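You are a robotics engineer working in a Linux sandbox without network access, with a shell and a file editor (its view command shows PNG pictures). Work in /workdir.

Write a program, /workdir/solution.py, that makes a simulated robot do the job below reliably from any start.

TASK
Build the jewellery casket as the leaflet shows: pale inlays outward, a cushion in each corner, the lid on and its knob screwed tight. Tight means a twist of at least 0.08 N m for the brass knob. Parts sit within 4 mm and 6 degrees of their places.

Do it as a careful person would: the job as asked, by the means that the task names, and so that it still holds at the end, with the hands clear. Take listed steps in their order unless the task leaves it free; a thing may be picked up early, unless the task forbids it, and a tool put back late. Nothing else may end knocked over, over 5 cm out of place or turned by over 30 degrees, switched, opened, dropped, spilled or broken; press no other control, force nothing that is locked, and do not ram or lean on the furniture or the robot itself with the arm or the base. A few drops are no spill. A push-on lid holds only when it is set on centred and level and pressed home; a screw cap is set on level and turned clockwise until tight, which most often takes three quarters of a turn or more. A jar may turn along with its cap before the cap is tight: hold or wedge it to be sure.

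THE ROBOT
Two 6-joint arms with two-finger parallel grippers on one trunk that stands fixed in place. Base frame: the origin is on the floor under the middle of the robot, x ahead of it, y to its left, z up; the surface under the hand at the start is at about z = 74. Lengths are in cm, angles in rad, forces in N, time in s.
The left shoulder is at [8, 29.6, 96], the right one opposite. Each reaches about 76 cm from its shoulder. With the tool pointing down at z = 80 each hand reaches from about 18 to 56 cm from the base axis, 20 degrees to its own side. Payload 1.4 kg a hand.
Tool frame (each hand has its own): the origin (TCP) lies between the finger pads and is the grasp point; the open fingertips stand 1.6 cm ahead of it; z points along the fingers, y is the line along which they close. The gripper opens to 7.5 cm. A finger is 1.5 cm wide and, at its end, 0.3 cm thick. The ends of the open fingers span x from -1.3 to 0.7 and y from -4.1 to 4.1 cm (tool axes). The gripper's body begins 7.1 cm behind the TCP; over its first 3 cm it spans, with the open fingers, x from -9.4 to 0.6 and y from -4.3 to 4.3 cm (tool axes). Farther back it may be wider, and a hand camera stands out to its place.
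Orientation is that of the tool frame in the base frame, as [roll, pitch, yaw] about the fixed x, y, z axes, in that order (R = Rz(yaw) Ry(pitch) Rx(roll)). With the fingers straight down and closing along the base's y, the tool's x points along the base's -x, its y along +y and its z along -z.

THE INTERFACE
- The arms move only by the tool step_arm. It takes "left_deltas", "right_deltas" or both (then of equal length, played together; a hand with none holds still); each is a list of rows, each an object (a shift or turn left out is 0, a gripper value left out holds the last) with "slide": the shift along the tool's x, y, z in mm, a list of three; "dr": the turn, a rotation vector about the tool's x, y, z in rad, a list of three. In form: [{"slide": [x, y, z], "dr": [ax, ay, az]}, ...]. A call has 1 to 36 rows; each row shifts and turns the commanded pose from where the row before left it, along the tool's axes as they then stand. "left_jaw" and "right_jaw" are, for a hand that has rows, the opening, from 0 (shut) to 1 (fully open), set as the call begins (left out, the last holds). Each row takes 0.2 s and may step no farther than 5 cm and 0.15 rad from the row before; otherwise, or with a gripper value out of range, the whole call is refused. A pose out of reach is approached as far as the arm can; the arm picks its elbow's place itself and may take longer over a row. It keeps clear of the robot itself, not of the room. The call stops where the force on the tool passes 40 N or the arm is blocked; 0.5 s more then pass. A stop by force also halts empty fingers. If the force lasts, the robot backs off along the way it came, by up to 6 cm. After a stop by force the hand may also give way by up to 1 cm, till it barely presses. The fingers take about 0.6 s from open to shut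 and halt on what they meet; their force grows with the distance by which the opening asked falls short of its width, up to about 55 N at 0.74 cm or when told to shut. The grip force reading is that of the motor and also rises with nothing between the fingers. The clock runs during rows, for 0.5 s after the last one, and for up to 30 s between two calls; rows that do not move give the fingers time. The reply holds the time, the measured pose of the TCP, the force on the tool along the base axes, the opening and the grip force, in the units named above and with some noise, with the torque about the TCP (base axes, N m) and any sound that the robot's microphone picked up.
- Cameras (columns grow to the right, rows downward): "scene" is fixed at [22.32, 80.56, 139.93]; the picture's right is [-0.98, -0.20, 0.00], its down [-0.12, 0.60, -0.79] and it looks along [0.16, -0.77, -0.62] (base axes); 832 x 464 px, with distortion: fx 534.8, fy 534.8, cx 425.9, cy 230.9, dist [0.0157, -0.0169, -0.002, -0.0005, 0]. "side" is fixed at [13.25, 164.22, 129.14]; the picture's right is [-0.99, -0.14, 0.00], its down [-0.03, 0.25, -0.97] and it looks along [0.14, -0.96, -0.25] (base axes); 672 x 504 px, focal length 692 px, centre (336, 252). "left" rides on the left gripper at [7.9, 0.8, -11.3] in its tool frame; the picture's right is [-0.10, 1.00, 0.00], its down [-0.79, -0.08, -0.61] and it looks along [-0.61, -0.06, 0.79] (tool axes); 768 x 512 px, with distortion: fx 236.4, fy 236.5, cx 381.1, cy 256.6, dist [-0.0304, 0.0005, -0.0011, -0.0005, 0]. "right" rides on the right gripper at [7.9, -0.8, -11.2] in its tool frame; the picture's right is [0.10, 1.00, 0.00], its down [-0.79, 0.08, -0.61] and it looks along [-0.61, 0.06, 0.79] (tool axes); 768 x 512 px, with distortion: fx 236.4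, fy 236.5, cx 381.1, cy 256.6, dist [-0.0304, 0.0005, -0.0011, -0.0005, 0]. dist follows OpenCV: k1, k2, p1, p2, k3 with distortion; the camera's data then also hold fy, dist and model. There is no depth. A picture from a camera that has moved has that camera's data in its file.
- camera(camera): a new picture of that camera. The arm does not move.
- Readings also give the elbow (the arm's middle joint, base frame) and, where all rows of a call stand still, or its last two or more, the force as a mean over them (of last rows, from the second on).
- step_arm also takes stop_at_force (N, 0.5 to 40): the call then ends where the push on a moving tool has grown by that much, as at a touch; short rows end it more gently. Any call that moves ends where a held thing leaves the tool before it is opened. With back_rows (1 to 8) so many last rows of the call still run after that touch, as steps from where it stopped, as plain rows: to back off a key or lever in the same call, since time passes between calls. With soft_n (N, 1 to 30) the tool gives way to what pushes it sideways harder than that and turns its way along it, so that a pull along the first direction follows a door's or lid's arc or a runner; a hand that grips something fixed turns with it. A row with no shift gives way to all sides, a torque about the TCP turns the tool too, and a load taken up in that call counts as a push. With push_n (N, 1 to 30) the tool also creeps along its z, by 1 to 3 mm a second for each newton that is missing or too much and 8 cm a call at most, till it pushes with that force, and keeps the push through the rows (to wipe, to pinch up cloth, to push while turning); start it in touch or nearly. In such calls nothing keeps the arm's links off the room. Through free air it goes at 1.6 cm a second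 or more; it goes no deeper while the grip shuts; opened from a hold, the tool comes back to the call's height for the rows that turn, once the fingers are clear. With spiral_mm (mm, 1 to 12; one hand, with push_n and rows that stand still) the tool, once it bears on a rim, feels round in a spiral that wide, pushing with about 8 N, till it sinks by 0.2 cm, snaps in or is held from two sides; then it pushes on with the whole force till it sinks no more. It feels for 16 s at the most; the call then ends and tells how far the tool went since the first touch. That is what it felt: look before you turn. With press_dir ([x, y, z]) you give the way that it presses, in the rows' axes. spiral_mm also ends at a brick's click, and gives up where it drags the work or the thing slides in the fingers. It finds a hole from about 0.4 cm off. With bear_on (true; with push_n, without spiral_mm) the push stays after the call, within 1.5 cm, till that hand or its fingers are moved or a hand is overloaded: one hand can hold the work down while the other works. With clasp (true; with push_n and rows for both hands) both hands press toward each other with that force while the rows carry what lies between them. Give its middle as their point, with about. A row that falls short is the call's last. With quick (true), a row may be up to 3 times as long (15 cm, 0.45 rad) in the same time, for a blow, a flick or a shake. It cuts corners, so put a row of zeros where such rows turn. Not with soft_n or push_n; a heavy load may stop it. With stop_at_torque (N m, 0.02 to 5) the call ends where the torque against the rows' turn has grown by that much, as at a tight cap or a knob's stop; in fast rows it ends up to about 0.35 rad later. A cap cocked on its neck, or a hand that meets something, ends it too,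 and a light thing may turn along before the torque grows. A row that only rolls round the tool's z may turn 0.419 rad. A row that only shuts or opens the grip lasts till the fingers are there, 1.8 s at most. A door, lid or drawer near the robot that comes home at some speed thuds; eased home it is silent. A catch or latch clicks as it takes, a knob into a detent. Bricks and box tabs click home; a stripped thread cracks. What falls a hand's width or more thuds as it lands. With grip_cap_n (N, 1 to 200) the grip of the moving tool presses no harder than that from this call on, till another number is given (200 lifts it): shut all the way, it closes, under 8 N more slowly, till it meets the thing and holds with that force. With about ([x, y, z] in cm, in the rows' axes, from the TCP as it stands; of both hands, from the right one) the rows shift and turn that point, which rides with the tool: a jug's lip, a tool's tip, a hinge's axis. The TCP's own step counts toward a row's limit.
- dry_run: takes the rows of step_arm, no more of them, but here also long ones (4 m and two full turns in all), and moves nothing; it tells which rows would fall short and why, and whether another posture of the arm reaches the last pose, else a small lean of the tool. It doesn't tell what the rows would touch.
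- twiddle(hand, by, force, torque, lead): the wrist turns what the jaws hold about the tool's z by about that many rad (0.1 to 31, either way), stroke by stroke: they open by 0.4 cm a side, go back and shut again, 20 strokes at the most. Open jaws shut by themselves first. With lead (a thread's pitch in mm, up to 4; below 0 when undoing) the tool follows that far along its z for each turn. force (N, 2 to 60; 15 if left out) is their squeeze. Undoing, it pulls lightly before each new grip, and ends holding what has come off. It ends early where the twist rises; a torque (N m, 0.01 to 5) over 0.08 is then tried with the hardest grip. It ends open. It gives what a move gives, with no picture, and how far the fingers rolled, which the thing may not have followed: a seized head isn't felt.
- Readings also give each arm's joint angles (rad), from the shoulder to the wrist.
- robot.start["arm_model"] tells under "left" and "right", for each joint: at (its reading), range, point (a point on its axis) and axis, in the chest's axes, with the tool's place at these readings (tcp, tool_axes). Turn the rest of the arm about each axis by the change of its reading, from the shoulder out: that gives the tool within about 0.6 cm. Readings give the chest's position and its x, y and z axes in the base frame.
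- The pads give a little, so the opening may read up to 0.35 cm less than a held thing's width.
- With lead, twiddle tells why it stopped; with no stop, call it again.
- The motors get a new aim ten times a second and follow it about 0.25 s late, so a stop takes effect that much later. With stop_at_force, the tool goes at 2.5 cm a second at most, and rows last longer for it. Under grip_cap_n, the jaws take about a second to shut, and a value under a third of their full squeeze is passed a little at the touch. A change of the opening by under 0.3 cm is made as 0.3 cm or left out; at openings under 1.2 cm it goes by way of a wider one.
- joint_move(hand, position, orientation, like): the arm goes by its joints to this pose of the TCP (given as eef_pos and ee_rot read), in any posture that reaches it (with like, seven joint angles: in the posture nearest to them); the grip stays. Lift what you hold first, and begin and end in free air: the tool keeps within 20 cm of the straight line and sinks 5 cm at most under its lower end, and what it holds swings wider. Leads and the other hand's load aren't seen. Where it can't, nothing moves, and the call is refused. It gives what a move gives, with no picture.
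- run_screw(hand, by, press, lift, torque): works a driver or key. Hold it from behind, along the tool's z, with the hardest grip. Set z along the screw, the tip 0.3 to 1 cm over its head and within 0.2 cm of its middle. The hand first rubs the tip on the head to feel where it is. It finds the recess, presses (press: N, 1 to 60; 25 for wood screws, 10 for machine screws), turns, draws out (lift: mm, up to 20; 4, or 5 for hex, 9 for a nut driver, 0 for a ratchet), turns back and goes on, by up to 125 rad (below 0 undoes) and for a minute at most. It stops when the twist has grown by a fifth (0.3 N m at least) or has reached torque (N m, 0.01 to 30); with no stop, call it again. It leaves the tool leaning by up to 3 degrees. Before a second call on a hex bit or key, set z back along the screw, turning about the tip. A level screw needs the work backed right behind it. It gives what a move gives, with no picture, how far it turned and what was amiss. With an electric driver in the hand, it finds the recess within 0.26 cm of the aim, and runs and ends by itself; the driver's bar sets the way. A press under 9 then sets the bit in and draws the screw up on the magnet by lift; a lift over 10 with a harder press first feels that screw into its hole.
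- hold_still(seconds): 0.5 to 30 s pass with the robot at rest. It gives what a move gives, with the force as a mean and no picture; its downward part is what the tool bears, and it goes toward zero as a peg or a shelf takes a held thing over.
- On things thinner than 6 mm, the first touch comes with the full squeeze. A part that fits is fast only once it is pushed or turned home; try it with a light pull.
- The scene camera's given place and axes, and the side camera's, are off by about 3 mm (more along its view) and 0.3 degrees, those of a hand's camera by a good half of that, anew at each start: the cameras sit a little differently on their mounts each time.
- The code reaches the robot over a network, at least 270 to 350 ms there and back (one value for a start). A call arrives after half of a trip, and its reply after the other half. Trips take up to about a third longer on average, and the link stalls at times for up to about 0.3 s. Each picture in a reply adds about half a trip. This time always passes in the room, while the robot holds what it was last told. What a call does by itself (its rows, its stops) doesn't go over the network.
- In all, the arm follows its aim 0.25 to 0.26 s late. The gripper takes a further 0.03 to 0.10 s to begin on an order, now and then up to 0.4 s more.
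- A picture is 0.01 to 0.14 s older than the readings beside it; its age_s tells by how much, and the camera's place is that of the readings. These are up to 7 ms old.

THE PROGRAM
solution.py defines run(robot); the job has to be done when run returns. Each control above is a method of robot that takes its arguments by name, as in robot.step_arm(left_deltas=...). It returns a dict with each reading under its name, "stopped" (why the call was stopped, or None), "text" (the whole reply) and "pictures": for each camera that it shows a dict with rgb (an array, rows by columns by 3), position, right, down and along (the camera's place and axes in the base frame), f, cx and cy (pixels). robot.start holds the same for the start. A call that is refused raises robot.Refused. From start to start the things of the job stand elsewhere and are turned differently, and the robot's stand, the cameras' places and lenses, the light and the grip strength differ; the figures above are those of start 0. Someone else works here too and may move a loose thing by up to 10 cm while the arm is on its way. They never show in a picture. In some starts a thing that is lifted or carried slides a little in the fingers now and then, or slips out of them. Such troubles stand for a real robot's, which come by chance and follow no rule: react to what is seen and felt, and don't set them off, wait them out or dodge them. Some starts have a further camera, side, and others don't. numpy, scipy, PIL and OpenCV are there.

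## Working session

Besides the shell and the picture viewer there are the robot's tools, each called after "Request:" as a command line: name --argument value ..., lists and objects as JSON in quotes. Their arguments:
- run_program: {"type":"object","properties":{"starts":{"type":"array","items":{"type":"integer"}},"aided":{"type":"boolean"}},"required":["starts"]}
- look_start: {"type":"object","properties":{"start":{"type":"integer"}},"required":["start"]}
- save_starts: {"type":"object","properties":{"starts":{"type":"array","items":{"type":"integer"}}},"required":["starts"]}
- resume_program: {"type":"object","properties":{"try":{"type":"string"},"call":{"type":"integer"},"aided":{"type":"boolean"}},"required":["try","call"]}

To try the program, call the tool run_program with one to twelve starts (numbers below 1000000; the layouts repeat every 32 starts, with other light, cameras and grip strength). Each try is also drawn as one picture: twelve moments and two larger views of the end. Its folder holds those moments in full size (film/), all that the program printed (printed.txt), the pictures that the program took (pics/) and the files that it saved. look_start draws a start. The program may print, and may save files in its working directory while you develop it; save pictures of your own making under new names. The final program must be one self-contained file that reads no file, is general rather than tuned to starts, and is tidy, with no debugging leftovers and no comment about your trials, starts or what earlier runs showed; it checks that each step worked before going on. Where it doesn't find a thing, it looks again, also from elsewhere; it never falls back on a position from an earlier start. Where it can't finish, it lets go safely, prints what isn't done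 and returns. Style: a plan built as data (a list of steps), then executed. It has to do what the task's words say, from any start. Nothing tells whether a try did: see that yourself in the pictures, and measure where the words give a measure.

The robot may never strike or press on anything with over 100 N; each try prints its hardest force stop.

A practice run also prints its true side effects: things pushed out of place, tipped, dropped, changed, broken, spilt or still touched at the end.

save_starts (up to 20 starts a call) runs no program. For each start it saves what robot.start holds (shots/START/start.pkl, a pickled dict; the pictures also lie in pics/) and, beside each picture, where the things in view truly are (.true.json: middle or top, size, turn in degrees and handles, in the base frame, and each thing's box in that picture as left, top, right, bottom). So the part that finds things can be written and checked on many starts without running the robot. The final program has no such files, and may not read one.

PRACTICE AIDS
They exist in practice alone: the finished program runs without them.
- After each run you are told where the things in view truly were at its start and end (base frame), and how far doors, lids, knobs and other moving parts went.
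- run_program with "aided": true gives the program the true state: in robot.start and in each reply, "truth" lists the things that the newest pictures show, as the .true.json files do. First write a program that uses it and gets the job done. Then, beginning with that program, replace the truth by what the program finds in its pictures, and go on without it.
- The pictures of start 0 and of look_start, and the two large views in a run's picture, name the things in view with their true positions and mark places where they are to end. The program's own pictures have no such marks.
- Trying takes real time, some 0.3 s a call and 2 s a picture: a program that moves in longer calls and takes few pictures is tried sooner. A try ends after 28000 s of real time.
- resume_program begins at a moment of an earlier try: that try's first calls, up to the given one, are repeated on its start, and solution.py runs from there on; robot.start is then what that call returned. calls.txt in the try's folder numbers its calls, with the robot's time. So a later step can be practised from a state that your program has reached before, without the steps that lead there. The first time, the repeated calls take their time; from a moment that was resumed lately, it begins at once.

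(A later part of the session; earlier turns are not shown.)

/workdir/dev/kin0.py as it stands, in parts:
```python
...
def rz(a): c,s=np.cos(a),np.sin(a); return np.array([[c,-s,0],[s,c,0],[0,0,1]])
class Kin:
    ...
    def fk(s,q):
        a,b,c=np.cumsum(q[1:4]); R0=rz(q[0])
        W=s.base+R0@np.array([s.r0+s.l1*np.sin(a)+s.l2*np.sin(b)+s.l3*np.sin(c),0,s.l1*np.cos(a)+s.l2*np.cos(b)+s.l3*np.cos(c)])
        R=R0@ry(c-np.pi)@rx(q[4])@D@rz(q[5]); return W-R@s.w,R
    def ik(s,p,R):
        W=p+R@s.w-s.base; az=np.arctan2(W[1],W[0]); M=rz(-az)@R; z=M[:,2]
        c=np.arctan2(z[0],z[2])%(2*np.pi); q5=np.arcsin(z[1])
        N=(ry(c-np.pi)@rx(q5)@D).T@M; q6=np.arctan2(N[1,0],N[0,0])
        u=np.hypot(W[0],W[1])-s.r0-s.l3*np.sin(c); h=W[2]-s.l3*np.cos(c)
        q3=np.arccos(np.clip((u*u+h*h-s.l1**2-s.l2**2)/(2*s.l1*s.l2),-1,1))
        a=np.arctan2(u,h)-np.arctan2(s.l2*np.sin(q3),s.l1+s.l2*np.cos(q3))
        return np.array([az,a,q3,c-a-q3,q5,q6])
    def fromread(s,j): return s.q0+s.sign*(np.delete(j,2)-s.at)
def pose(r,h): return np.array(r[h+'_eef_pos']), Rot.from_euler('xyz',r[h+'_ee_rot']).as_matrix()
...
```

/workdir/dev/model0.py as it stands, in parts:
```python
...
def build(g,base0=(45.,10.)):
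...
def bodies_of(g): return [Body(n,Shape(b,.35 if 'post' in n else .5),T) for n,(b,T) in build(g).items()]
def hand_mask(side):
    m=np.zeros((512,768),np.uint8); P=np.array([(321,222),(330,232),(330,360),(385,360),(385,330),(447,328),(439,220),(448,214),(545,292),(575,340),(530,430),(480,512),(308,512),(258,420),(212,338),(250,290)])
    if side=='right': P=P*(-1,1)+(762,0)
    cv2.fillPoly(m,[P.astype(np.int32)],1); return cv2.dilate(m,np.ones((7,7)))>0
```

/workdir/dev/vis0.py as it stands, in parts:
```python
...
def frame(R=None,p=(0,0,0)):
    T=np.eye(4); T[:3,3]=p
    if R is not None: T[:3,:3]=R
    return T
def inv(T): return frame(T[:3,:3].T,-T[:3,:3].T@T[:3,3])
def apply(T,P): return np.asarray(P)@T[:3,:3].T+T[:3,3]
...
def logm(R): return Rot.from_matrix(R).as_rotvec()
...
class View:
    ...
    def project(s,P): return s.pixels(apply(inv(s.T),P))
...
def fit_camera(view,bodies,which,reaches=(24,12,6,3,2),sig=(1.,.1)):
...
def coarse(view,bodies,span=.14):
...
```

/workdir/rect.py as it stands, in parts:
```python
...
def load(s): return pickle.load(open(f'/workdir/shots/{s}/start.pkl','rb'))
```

```bash
cd /workdir; cat > a7.py <<'E'
import sys; sys.path.insert(0,'dev')
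from kin0 import *
from model0 import *
np.set_printoptions(precision=3,suppress=True,linewidth=200)
L=pickle.load(open('runs/005_start0/log.pkl','rb'))
k=Kin(L['start']['arm_model']['left'],np.array([0,0,96.]))
def fuse(r,h='left'):
    p,R=pose(r,h); qj=k.fromread(r[h+'_joint angles']); q=qj.copy()
    f=lambda q:np.r_[(k.fk(q)[0]-p)/.008,logm(k.fk(q)[1]@R.T)/.001,(q-qj)/.001]
    for _ in range(2):
        r0=f(q); J=np.stack([(f(q+d*1e-6)-r0)/1e-6 for d in np.eye(6)],1); q=q-np.linalg.lstsq(J,r0,rcond=None)[0]
    return q
R=[e for e in L['log'] if e['kind']=='go' and e.get('tag')]
qc=np.array([k.ik(e['p'],e['R']) for e in R]); qm=np.array([fuse(e['r']) for e in R])
im=np.full((1260,1900,3),255,np.uint8)
for j in range(6):
    c=qc[-1,j]; cv2.line(im,(0,105+j*210),(1900,105+j*210),(200,200,200))
    for q,col in((qc[:,j]-c,(200,0,0)),(qm[:,j]-c,(0,0,220))):
        pts=np.stack([np.arange(len(q))*10+5,105+j*210-q*(1050 if j in (1,2) else 1500)],1).astype(np.int32)
        cv2.polylines(im,[pts],False,col,1)
        for p in pts: cv2.circle(im,tuple(map(int,p)),2,col,-1)
cv2.imwrite('v/a.png',im)
tags=np.array([e['tag'] for e in R])
for t,j in (('a',1),('c',1),('b',2),('d',2),('a',3),('a',0)): print(t,j,((qc-qm)[tags==t,j]*1000).round().astype(int).tolist())
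g,_=pickle.load(open('v/ba.pkl','rb')); B=bodies_of(g); P=[e for e in L['log'] if e['kind']=='pic' and e['tag']=='grip']; ims=[]
for a,b in zip(P[::2],P[1::2]):
    vs=[]
    for e in (a,b):
        v=View(e['pic']); v.mask=hand_mask(e['c']); v.T=frame(None,(-45,-10,0))@v.told; coarse(v,B); f=fit_camera(v,B,range(len(B)),(16,10,6,4,3,2)); vs.append(v); print(f['share'])
    p,Rm=pose(b['r'],'left'); Tt=vs[1].T@inv(vs[1].told)@frame(Rm,p); o=apply(inv(Tt),vs[0].T[:3,3]); print(o)
    U,W=np.meshgrid(np.arange(-12,12,.04),np.arange(-18,4,.04)); X=np.zeros(U.shape+(3,)); X[...,2]=W
    if abs(o[1])>abs(o[0]): X[...,0]=U; X[...,1]=np.sign(o[1])*3.9
    else: X[...,1]=U; X[...,0]=0
    uv=vs[0].project(apply(Tt,X)).astype(np.float32); i=cv2.remap(vs[0].rgb,uv[...,0],uv[...,1],cv2.INTER_CUBIC); i=(255*(i.clip(0,255)/255)**.5).astype(np.uint8)[...,::-1].copy()
    for x in range(-12,12):
        for z in range(-18,4): cv2.circle(i,((x+12)*25,(z+18)*25),2 if x%5==0 and z%5==0 else 1,(0,0,255) if x==0 or z==0 else (255,255,0),-1)
    ims.append(i)
J=[e['pic']['rgb'][190:400,200:580,::-1] for e in L['log'] if e['kind']=='pic' and e['tag']=='jaw']; print([e['r']['left_finger_gap'] for e in L['log'] if e['kind']=='pic' and e['tag']=='jaw'])
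J=np.vstack([np.hstack(J[:3]),np.hstack(J[3:6])]); J=cv2.resize((255*(J/255)**.6).astype(np.uint8),(1800,int(420*1800/1140)))
cv2.imwrite('v/b.png',np.vstack([np.hstack(ims),J]))
E
python3 a7.py
```

```text
a 1 [6, 9, 12, 16, 20, 23, 19, 23, 21, 24, 22, 25, 19, 23, 18, 15, 11, 7, 4, 0, -4, -7, -11, -15, -19, -22, -26, -30, -33, -36, -38, -25, -29, -27, -31, -32, -32, -33, -28, -29, -29, -32, -28, -24, -20, -16, -12, -8, -5, 0, 3, 7, 11, 14, 18, 21]
c 1 [20, 19, 21, 26, 24, 26, 25, 25, 12, 1, -11, -22, -33, -36, -35, -32, -32, -30, -30, -32, -31, -36, -32, -35, -22, -10, 2, 13, 22, 18, 20, 20]
b 2 [5, 7, 10, 12, 9, 12, 8, 10, 12, 15, 9, 13, 16, 13, 17, 16, 13, 11, 7, 4, 1, -2, -5, -7, -8, -10, -12, -15, -15, -14, -12, -16, -16, -17, -20, -15, -15, -17, -15, -17, -20, -16, -19, -22, -17, -20, -20, -13, -11, -9, -6, -3, 0, 3, 6, 9, 9, 10, 4, 6, 9, 9, 11, 10]
d 2 [13, 11, 5, 14, 21, 10, 6, 11, 0, -10, -18, -27, -18, -27, -24, -16, -26, -26, -27, -23, -30, -24, -29, -28, -18, -8, 2, 1, 3, 0, 4, 5]
a 3 [-7, -5, -1, 2, 4, 8, 7, 11, 11, 11, 14, 15, 10, 13, 9, 6, 3, 0, -3, -6, -9, -12, -15, -16, -17, -16, -18, -21, -19, -20, -21, -17, -19, -18, -19, -19, -20, -17, -14, -15, -17, -19, -16, -12, -9, -6, -3, 0, 3, 6, 6, 9, 12, 11, 9, 13]
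a 0 [-7, -5, -4, -4, -1, -2, -1, 0, 0, 1, 3, 4, 5, 6, 4, 3, 1, 1, 1, -1, -2, -2, -3, -5, -5, -6, -7, -9, -9, -10, -9, -9, -9, -10, -10, -8, -6, -8, -9, -6, -7, -8, -6, -5, -4, -2, -1, 1, -1, 1, 2, 2, 4, 5, 6, 7]
0.6594650205761317
0.8731009830205541
[ -6.374 -32.617 -17.951]
0.7822085889570553
0.805607476635514
[-32.78   -3.321 -14.847]
0.7823886639676113
0.8835164835164835
[ 30.343 -10.296 -17.323]
[7.49, 5.3, 2.99, 1.9, 0.81, 0.0, 7.49]
```

View /workdir/v/a.png

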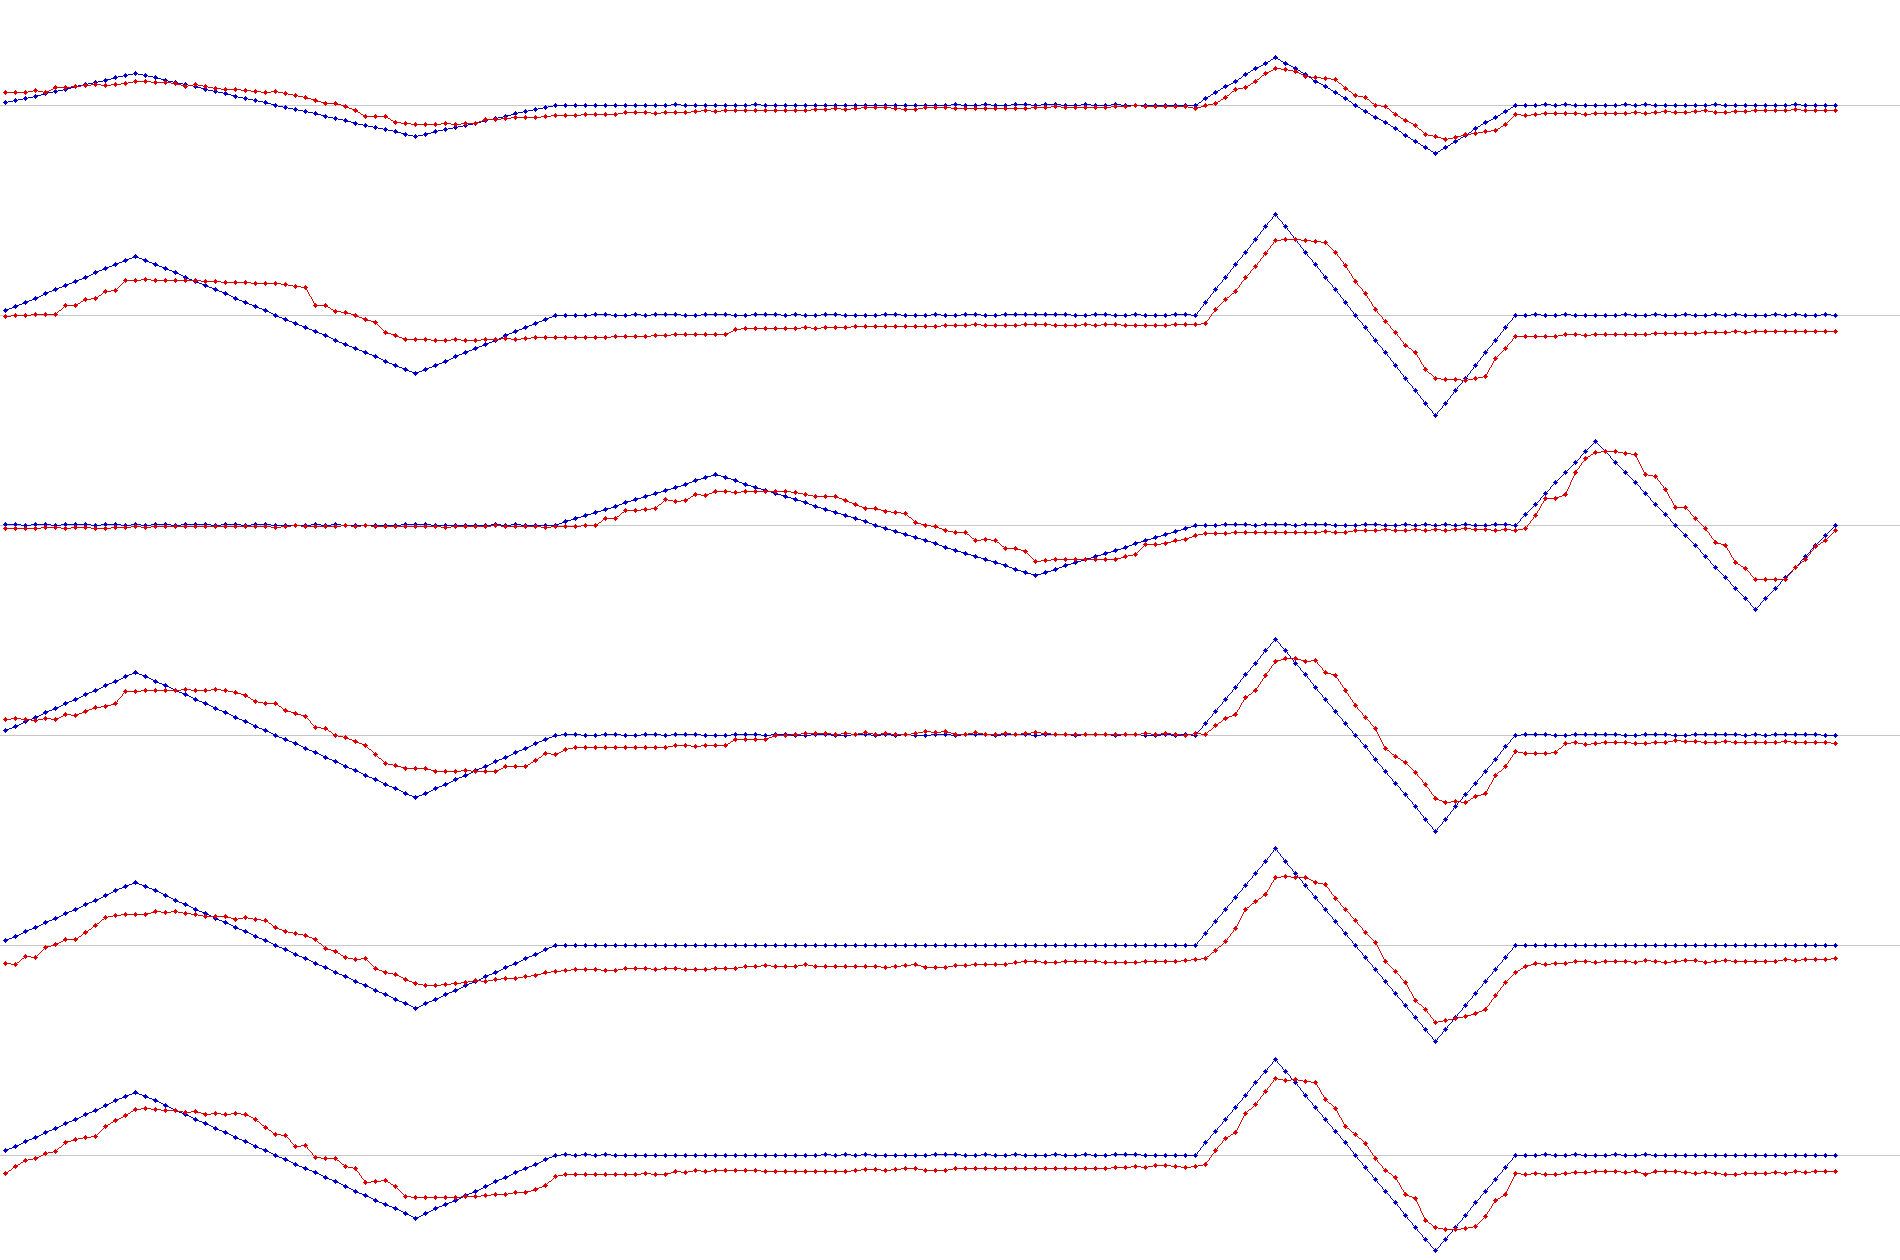

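View /workdir/v/b.png

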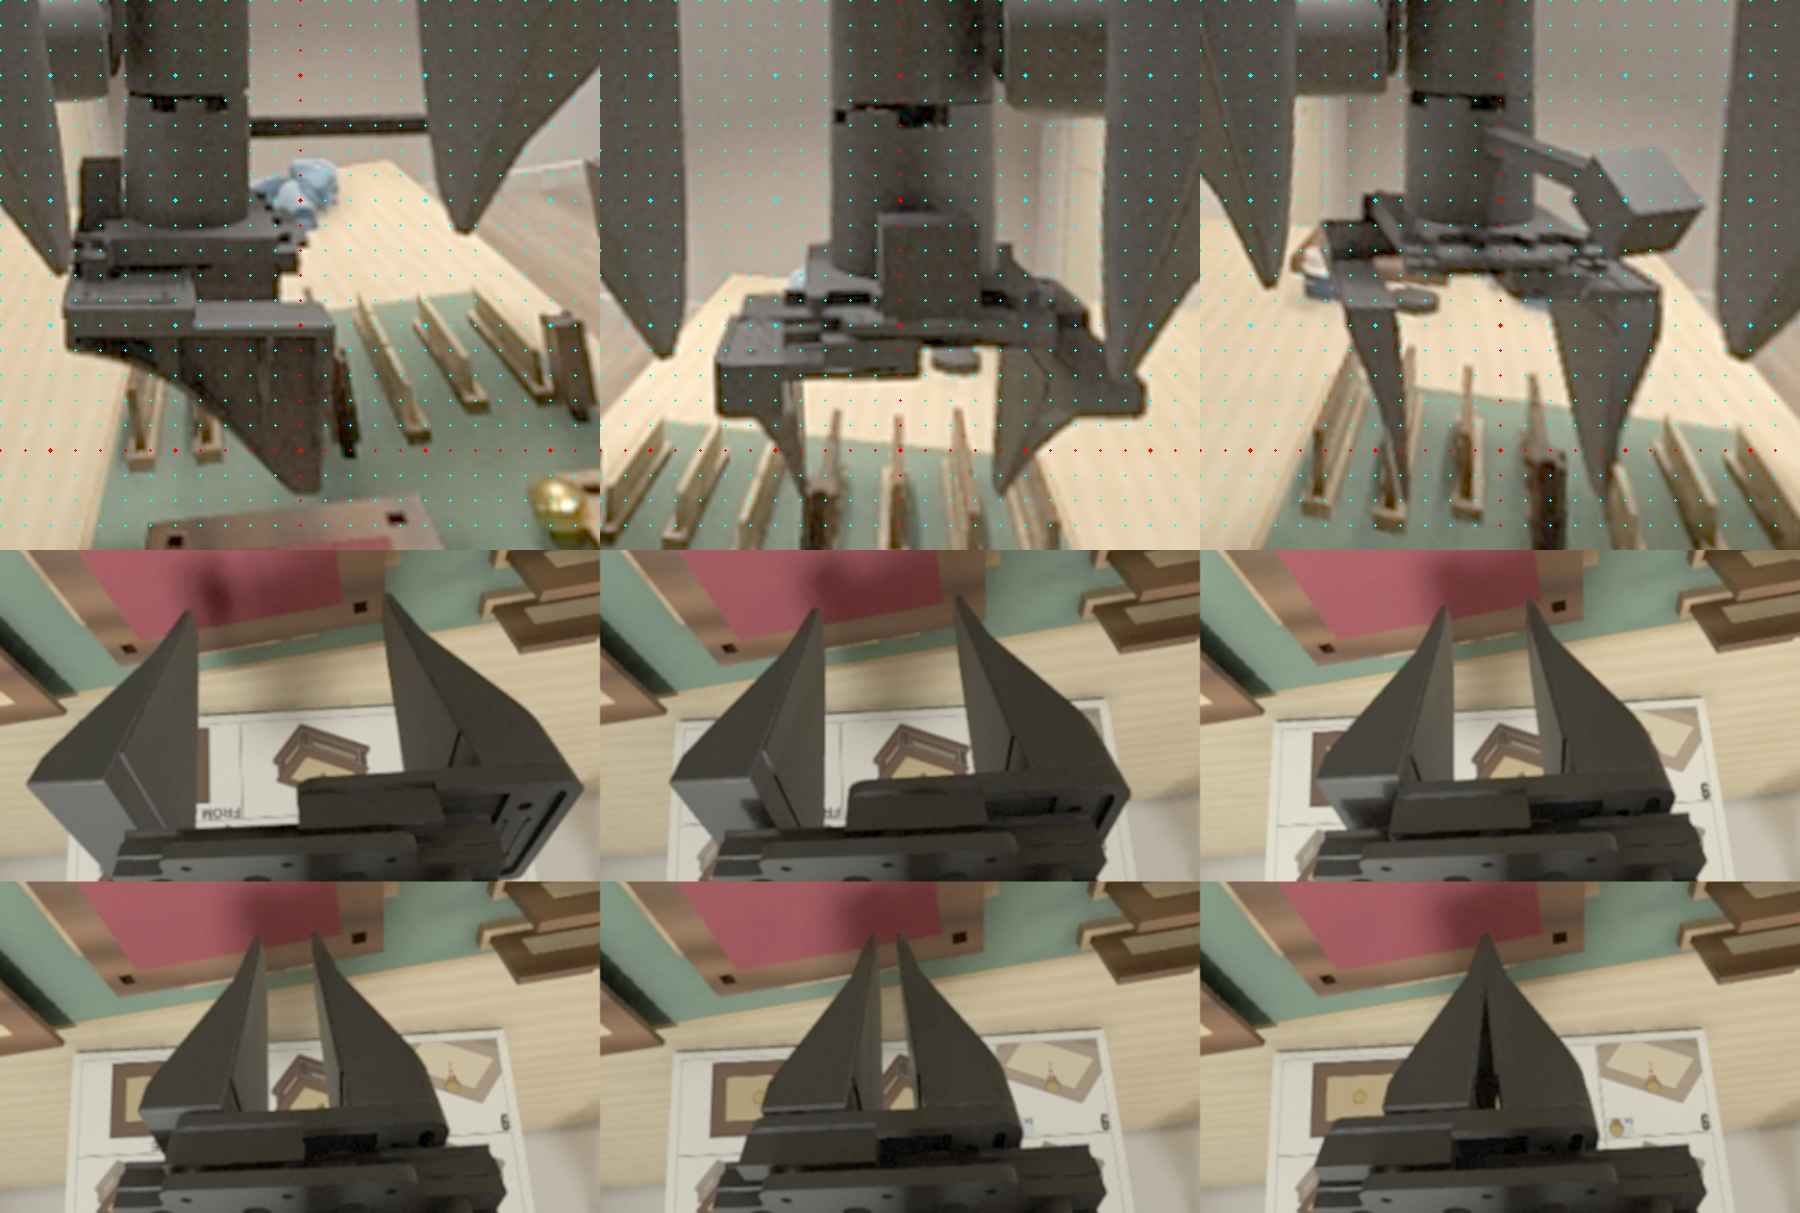

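```bash
cd /workdir
cat > a8.py <<'E'
import sys; sys.path.insert(0,'dev')
from model0 import *
from kin0 import *
np.set_printoptions(precision=2,suppress=True,linewidth=200)
g,Ts=pickle.load(open('v/ba.pkl','rb')); B=bodies_of(g); S=frame(None,(45,10,0))
L=pickle.load(open('runs/004_start0/log.pkl','rb'))
K={h:Kin(L['start']['arm_model'][h],np.array([0,0,96.])) for h in('left','right')}
def jac(k,q):
    p,R=k.fk(q); return np.array([np.r_[(k.fk(q+d*1e-6)[0]-p),logm(k.fk(q+d*1e-6)[1]@R.T)]/1e-6 for d in np.eye(6)]).T
Ts=dict(Ts); i=-1; b={h:np.zeros(6) for h in K}; last={h:K[h].q0 for h in K}; data={h:[] for h in K}
for e in L['log']:
    if e['kind']=='go':
        h=e['h']; q=K[h].ik(*pose(e['r'],h)); b[h]=np.clip(b[h]+(q-last[h])/.0035,-1,1); last[h]=q
    elif e['tag']=='view':
        i+=1
        if i not in Ts: continue
        h=e['c']; v=View(e['pic']); p,R=pose(e['r'],h); Tt=S@Ts[i]@inv(v.told)@frame(R,p); q=last[h]; J=jac(K[h],q)
        a=np.cumsum(q[1:4]); t4=np.sin(a[2])*.3+R[:,2]@rz(q[0])[:,0]*.7; t5=R[:,2]@rz(q[0])[:,1]
        F=dict(off=J,tool=np.r_[R,np.zeros((3,3))],world=np.eye(6)[:,:3],back=J*b[h],flex=np.c_[J[:,1]*np.sin(a[0]),J[:,1]*np.sin(a[1]),J[:,2]*np.sin(a[1]),J[:,3]*t4,J[:,4]*t5],rot=np.eye(6)[:,3:5],lin=J*(q-[0,.5,1.5,1.1,0,0]))
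        data[h].append((F,np.r_[Tt[:3,3]-p,logm(Tt[:3,:3]@R.T)]))
sig=dict(off=.05,tool=1,world=.5,back=.003,flex=.01,rot=.005,lin=.01); W=np.array([10]*3+[200]*3)
for keys in (['off','tool','world'],['off','tool','world','back'],['off','tool','world','back','flex'],['off','tool','world','back','flex','rot','lin']):
  for h in K:
    A=np.array([np.hstack([F[k]*sig[k] for k in keys]) for F,_ in data[h]])*W[:,None]; y=np.array([y for _,y in data[h]])*W
    def fit(m): a=A[m].reshape(-1,A.shape[2]); return np.linalg.solve(a.T@a+np.eye(a.shape[1]),a.T@y[m].ravel())
    r=np.array([A[i]@fit(np.arange(len(A))!=i)-y[i] for i in range(len(A))])/W
    print(keys[-1],h,'loo mm',r[:,:3].std(0)*10,'deg',np.degrees(r[:,3:].std(0)), (fit(np.arange(len(A)))*np.concatenate([[sig[k]*(1 if k in('tool','world') else 1000)]*data[h][0][0][k].shape[1] for k in keys])).round(1) if keys[-1]=='flex' else '')
E
python3 a8.py
```

```text
world left loo mm [0.68 1.08 0.51] deg [0.23 0.16 0.16] 
world right loo mm [0.89 1.53 0.78] deg [0.16 0.27 0.15] 
back left loo mm [0.51 0.78 0.5 ] deg [0.2  0.15 0.09] 
back right loo mm [0.86 1.03 0.86] deg [0.18 0.26 0.09] 
flex left loo mm [0.34 0.73 0.46] deg [0.17 0.15 0.1 ] [ -6.9  -5.7   0.9 -21.9  24.7  91.3  -0.2  -0.   -0.2  -0.5  -0.4  -0.1  -2.8  -0.8  -0.3  -0.7  -2.1  -1.    5.3  -3.    2.6   4.6   6.1]
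flex right loo mm [0.72 0.91 0.78] deg [0.14 0.22 0.09] [ 22.4  -5.3   0.6 -32.2 -57.9   6.7   0.   -0.   -0.3  -0.7   0.2  -0.1  -2.5  -0.7  -0.1   0.   -1.8  -1.1   6.5  -1.1  -0.6   6.9   3.9]
lin left loo mm [0.36 0.69 0.43] deg [0.1  0.13 0.11] 
lin right loo mm [0.58 0.72 0.66] deg [0.09 0.21 0.1 ] 
```

```bash
cd /workdir; ls; wc -l dev/*.py; cat dev/kin0.py
```

```text
a1.py
a2.py
a3.py
a4.py
a5.py
a6.py
a7.py
a8.py
crop.py
dev
pics
rect.py
runs
shots
solution.py
start0
truth.py
v
   55 dev/kin0.py
   38 dev/model0.py
  163 dev/vis0.py
  256 total
import numpy as np, pickle
from scipy.spatial.transform import Rotation as Rot
D=np.diag([-1.,1,-1])
def rx(a): c,s=np.cos(a),np.sin(a); return np.array([[1,0,0],[0,c,-s],[0,s,c]])
def ry(a): c,s=np.cos(a),np.sin(a); return np.array([[c,0,s],[0,1,0],[-s,0,c]])
def rz(a): c,s=np.cos(a),np.sin(a); return np.array([[c,-s,0],[s,c,0],[0,0,1]])
class Kin:
    def __init__(s,m,chest):
        P=np.array(m['point'])+chest; A=np.array(m['axis']); tcp=np.array(m['tcp'])+chest; R=np.array(m['tool_axes']).T
        s.base=np.array([P[0][0],P[0][1],P[1][2]]); s.r0=np.linalg.norm((P[1]-P[0])[:2])
        s.l1=np.linalg.norm(P[3]-P[1]); s.l2=np.linalg.norm(P[4]-P[3])
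        W=P[5]+A[5]*((P[6]-P[5])@A[5]); s.l3=np.linalg.norm(W-P[4]); s.w=R.T@(W-tcp)
        s.q0=s.ik(tcp,R); s.at=np.delete(m['at'],2); s.rng=np.delete(m['range'],2,0)
        R0=rz(s.q0[0]); n=R0@ry(s.q0[1:4].sum()-np.pi)[:,0]
        ax=np.array([[0,0,1],R0[:,1],R0[:,1],R0[:,1],n,R[:,2]])
        s.sign=np.sign((ax*np.delete(A,2,0)).sum(1))
        s.lim=np.sort(s.q0[:,None]+s.sign[:,None]*(s.rng-s.at[:,None]),1)
    def fk(s,q):
        a,b,c=np.cumsum(q[1:4]); R0=rz(q[0])
        W=s.base+R0@np.array([s.r0+s.l1*np.sin(a)+s.l2*np.sin(b)+s.l3*np.sin(c),0,s.l1*np.cos(a)+s.l2*np.cos(b)+s.l3*np.cos(c)])
        R=R0@ry(c-np.pi)@rx(q[4])@D@rz(q[5]); return W-R@s.w,R
    def ik(s,p,R):
        W=p+R@s.w-s.base; az=np.arctan2(W[1],W[0]); M=rz(-az)@R; z=M[:,2]
        c=np.arctan2(z[0],z[2])%(2*np.pi); q5=np.arcsin(z[1])
        N=(ry(c-np.pi)@rx(q5)@D).T@M; q6=np.arctan2(N[1,0],N[0,0])
        u=np.hypot(W[0],W[1])-s.r0-s.l3*np.sin(c); h=W[2]-s.l3*np.cos(c)
        q3=np.arccos(np.clip((u*u+h*h-s.l1**2-s.l2**2)/(2*s.l1*s.l2),-1,1))
        a=np.arctan2(u,h)-np.arctan2(s.l2*np.sin(q3),s.l1+s.l2*np.cos(q3))
        return np.array([az,a,q3,c-a-q3,q5,q6])
    def fromread(s,j): return s.q0+s.sign*(np.delete(j,2)-s.at)
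def pose(r,h): return np.array(r[h+'_eef_pos']), Rot.from_euler('xyz',r[h+'_ee_rot']).as_matrix()
def rows_to(p0,R0,p1,R1,step=2.5,astep=0.12):
    rv=Rot.from_matrix(R0.T@R1).as_rotvec()
    n=int(max(1,np.ceil(np.linalg.norm(p1-p0)/step),np.ceil(np.linalg.norm(rv)/astep)))
    out=[];R=R0
    for i in range(n):
        out.append({'slide':(R.T@(p1-p0)/n*10).tolist(),'dr':(rv/n).tolist()})
        R=R@Rot.from_rotvec(rv/n).as_matrix()
    return out
def ori(yaw=0,pitch=0,roll=0):
    return Rot.from_euler('ZYX',[yaw,-pitch,roll],degrees=True).as_matrix()@D
class Rig:
    def __init__(s,robot):
        s.robot=robot; s.r=r=robot.start; s.log=[]
        s.cmd={h:pose(r,h) for h in('left','right')}
        s.kin={h:Kin(r['arm_model'][h],np.array([0,0,96.])) for h in s.cmd}
    def go(s,h,p,R,extra=0,step=2.5,**k):
        p=np.array(p,float); rows=rows_to(*s.cmd[h],p,R,step)+[{}]*extra
        s.r=r=s.robot.step_arm(**{h+'_deltas':rows},**k); s.cmd[h]=(p,R)
        s.log.append(dict(kind='go',h=h,p=p,R=R,r={k:v for k,v in r.items() if k!='pictures'}))
        if r['stopped']: print('stopped',r['stopped'])
        return r
    def pic(s,c,tag=''):
        r=s.robot.camera(camera=c); s.log.append(dict(kind='pic',c=c,tag=tag,pic=r['pictures'][c],r={k:v for k,v in s.r.items() if k!='pictures'})); return r['pictures'][c]
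    def save(s): pickle.dump(dict(log=s.log,start=s.robot.start),open('log.pkl','wb'))
```

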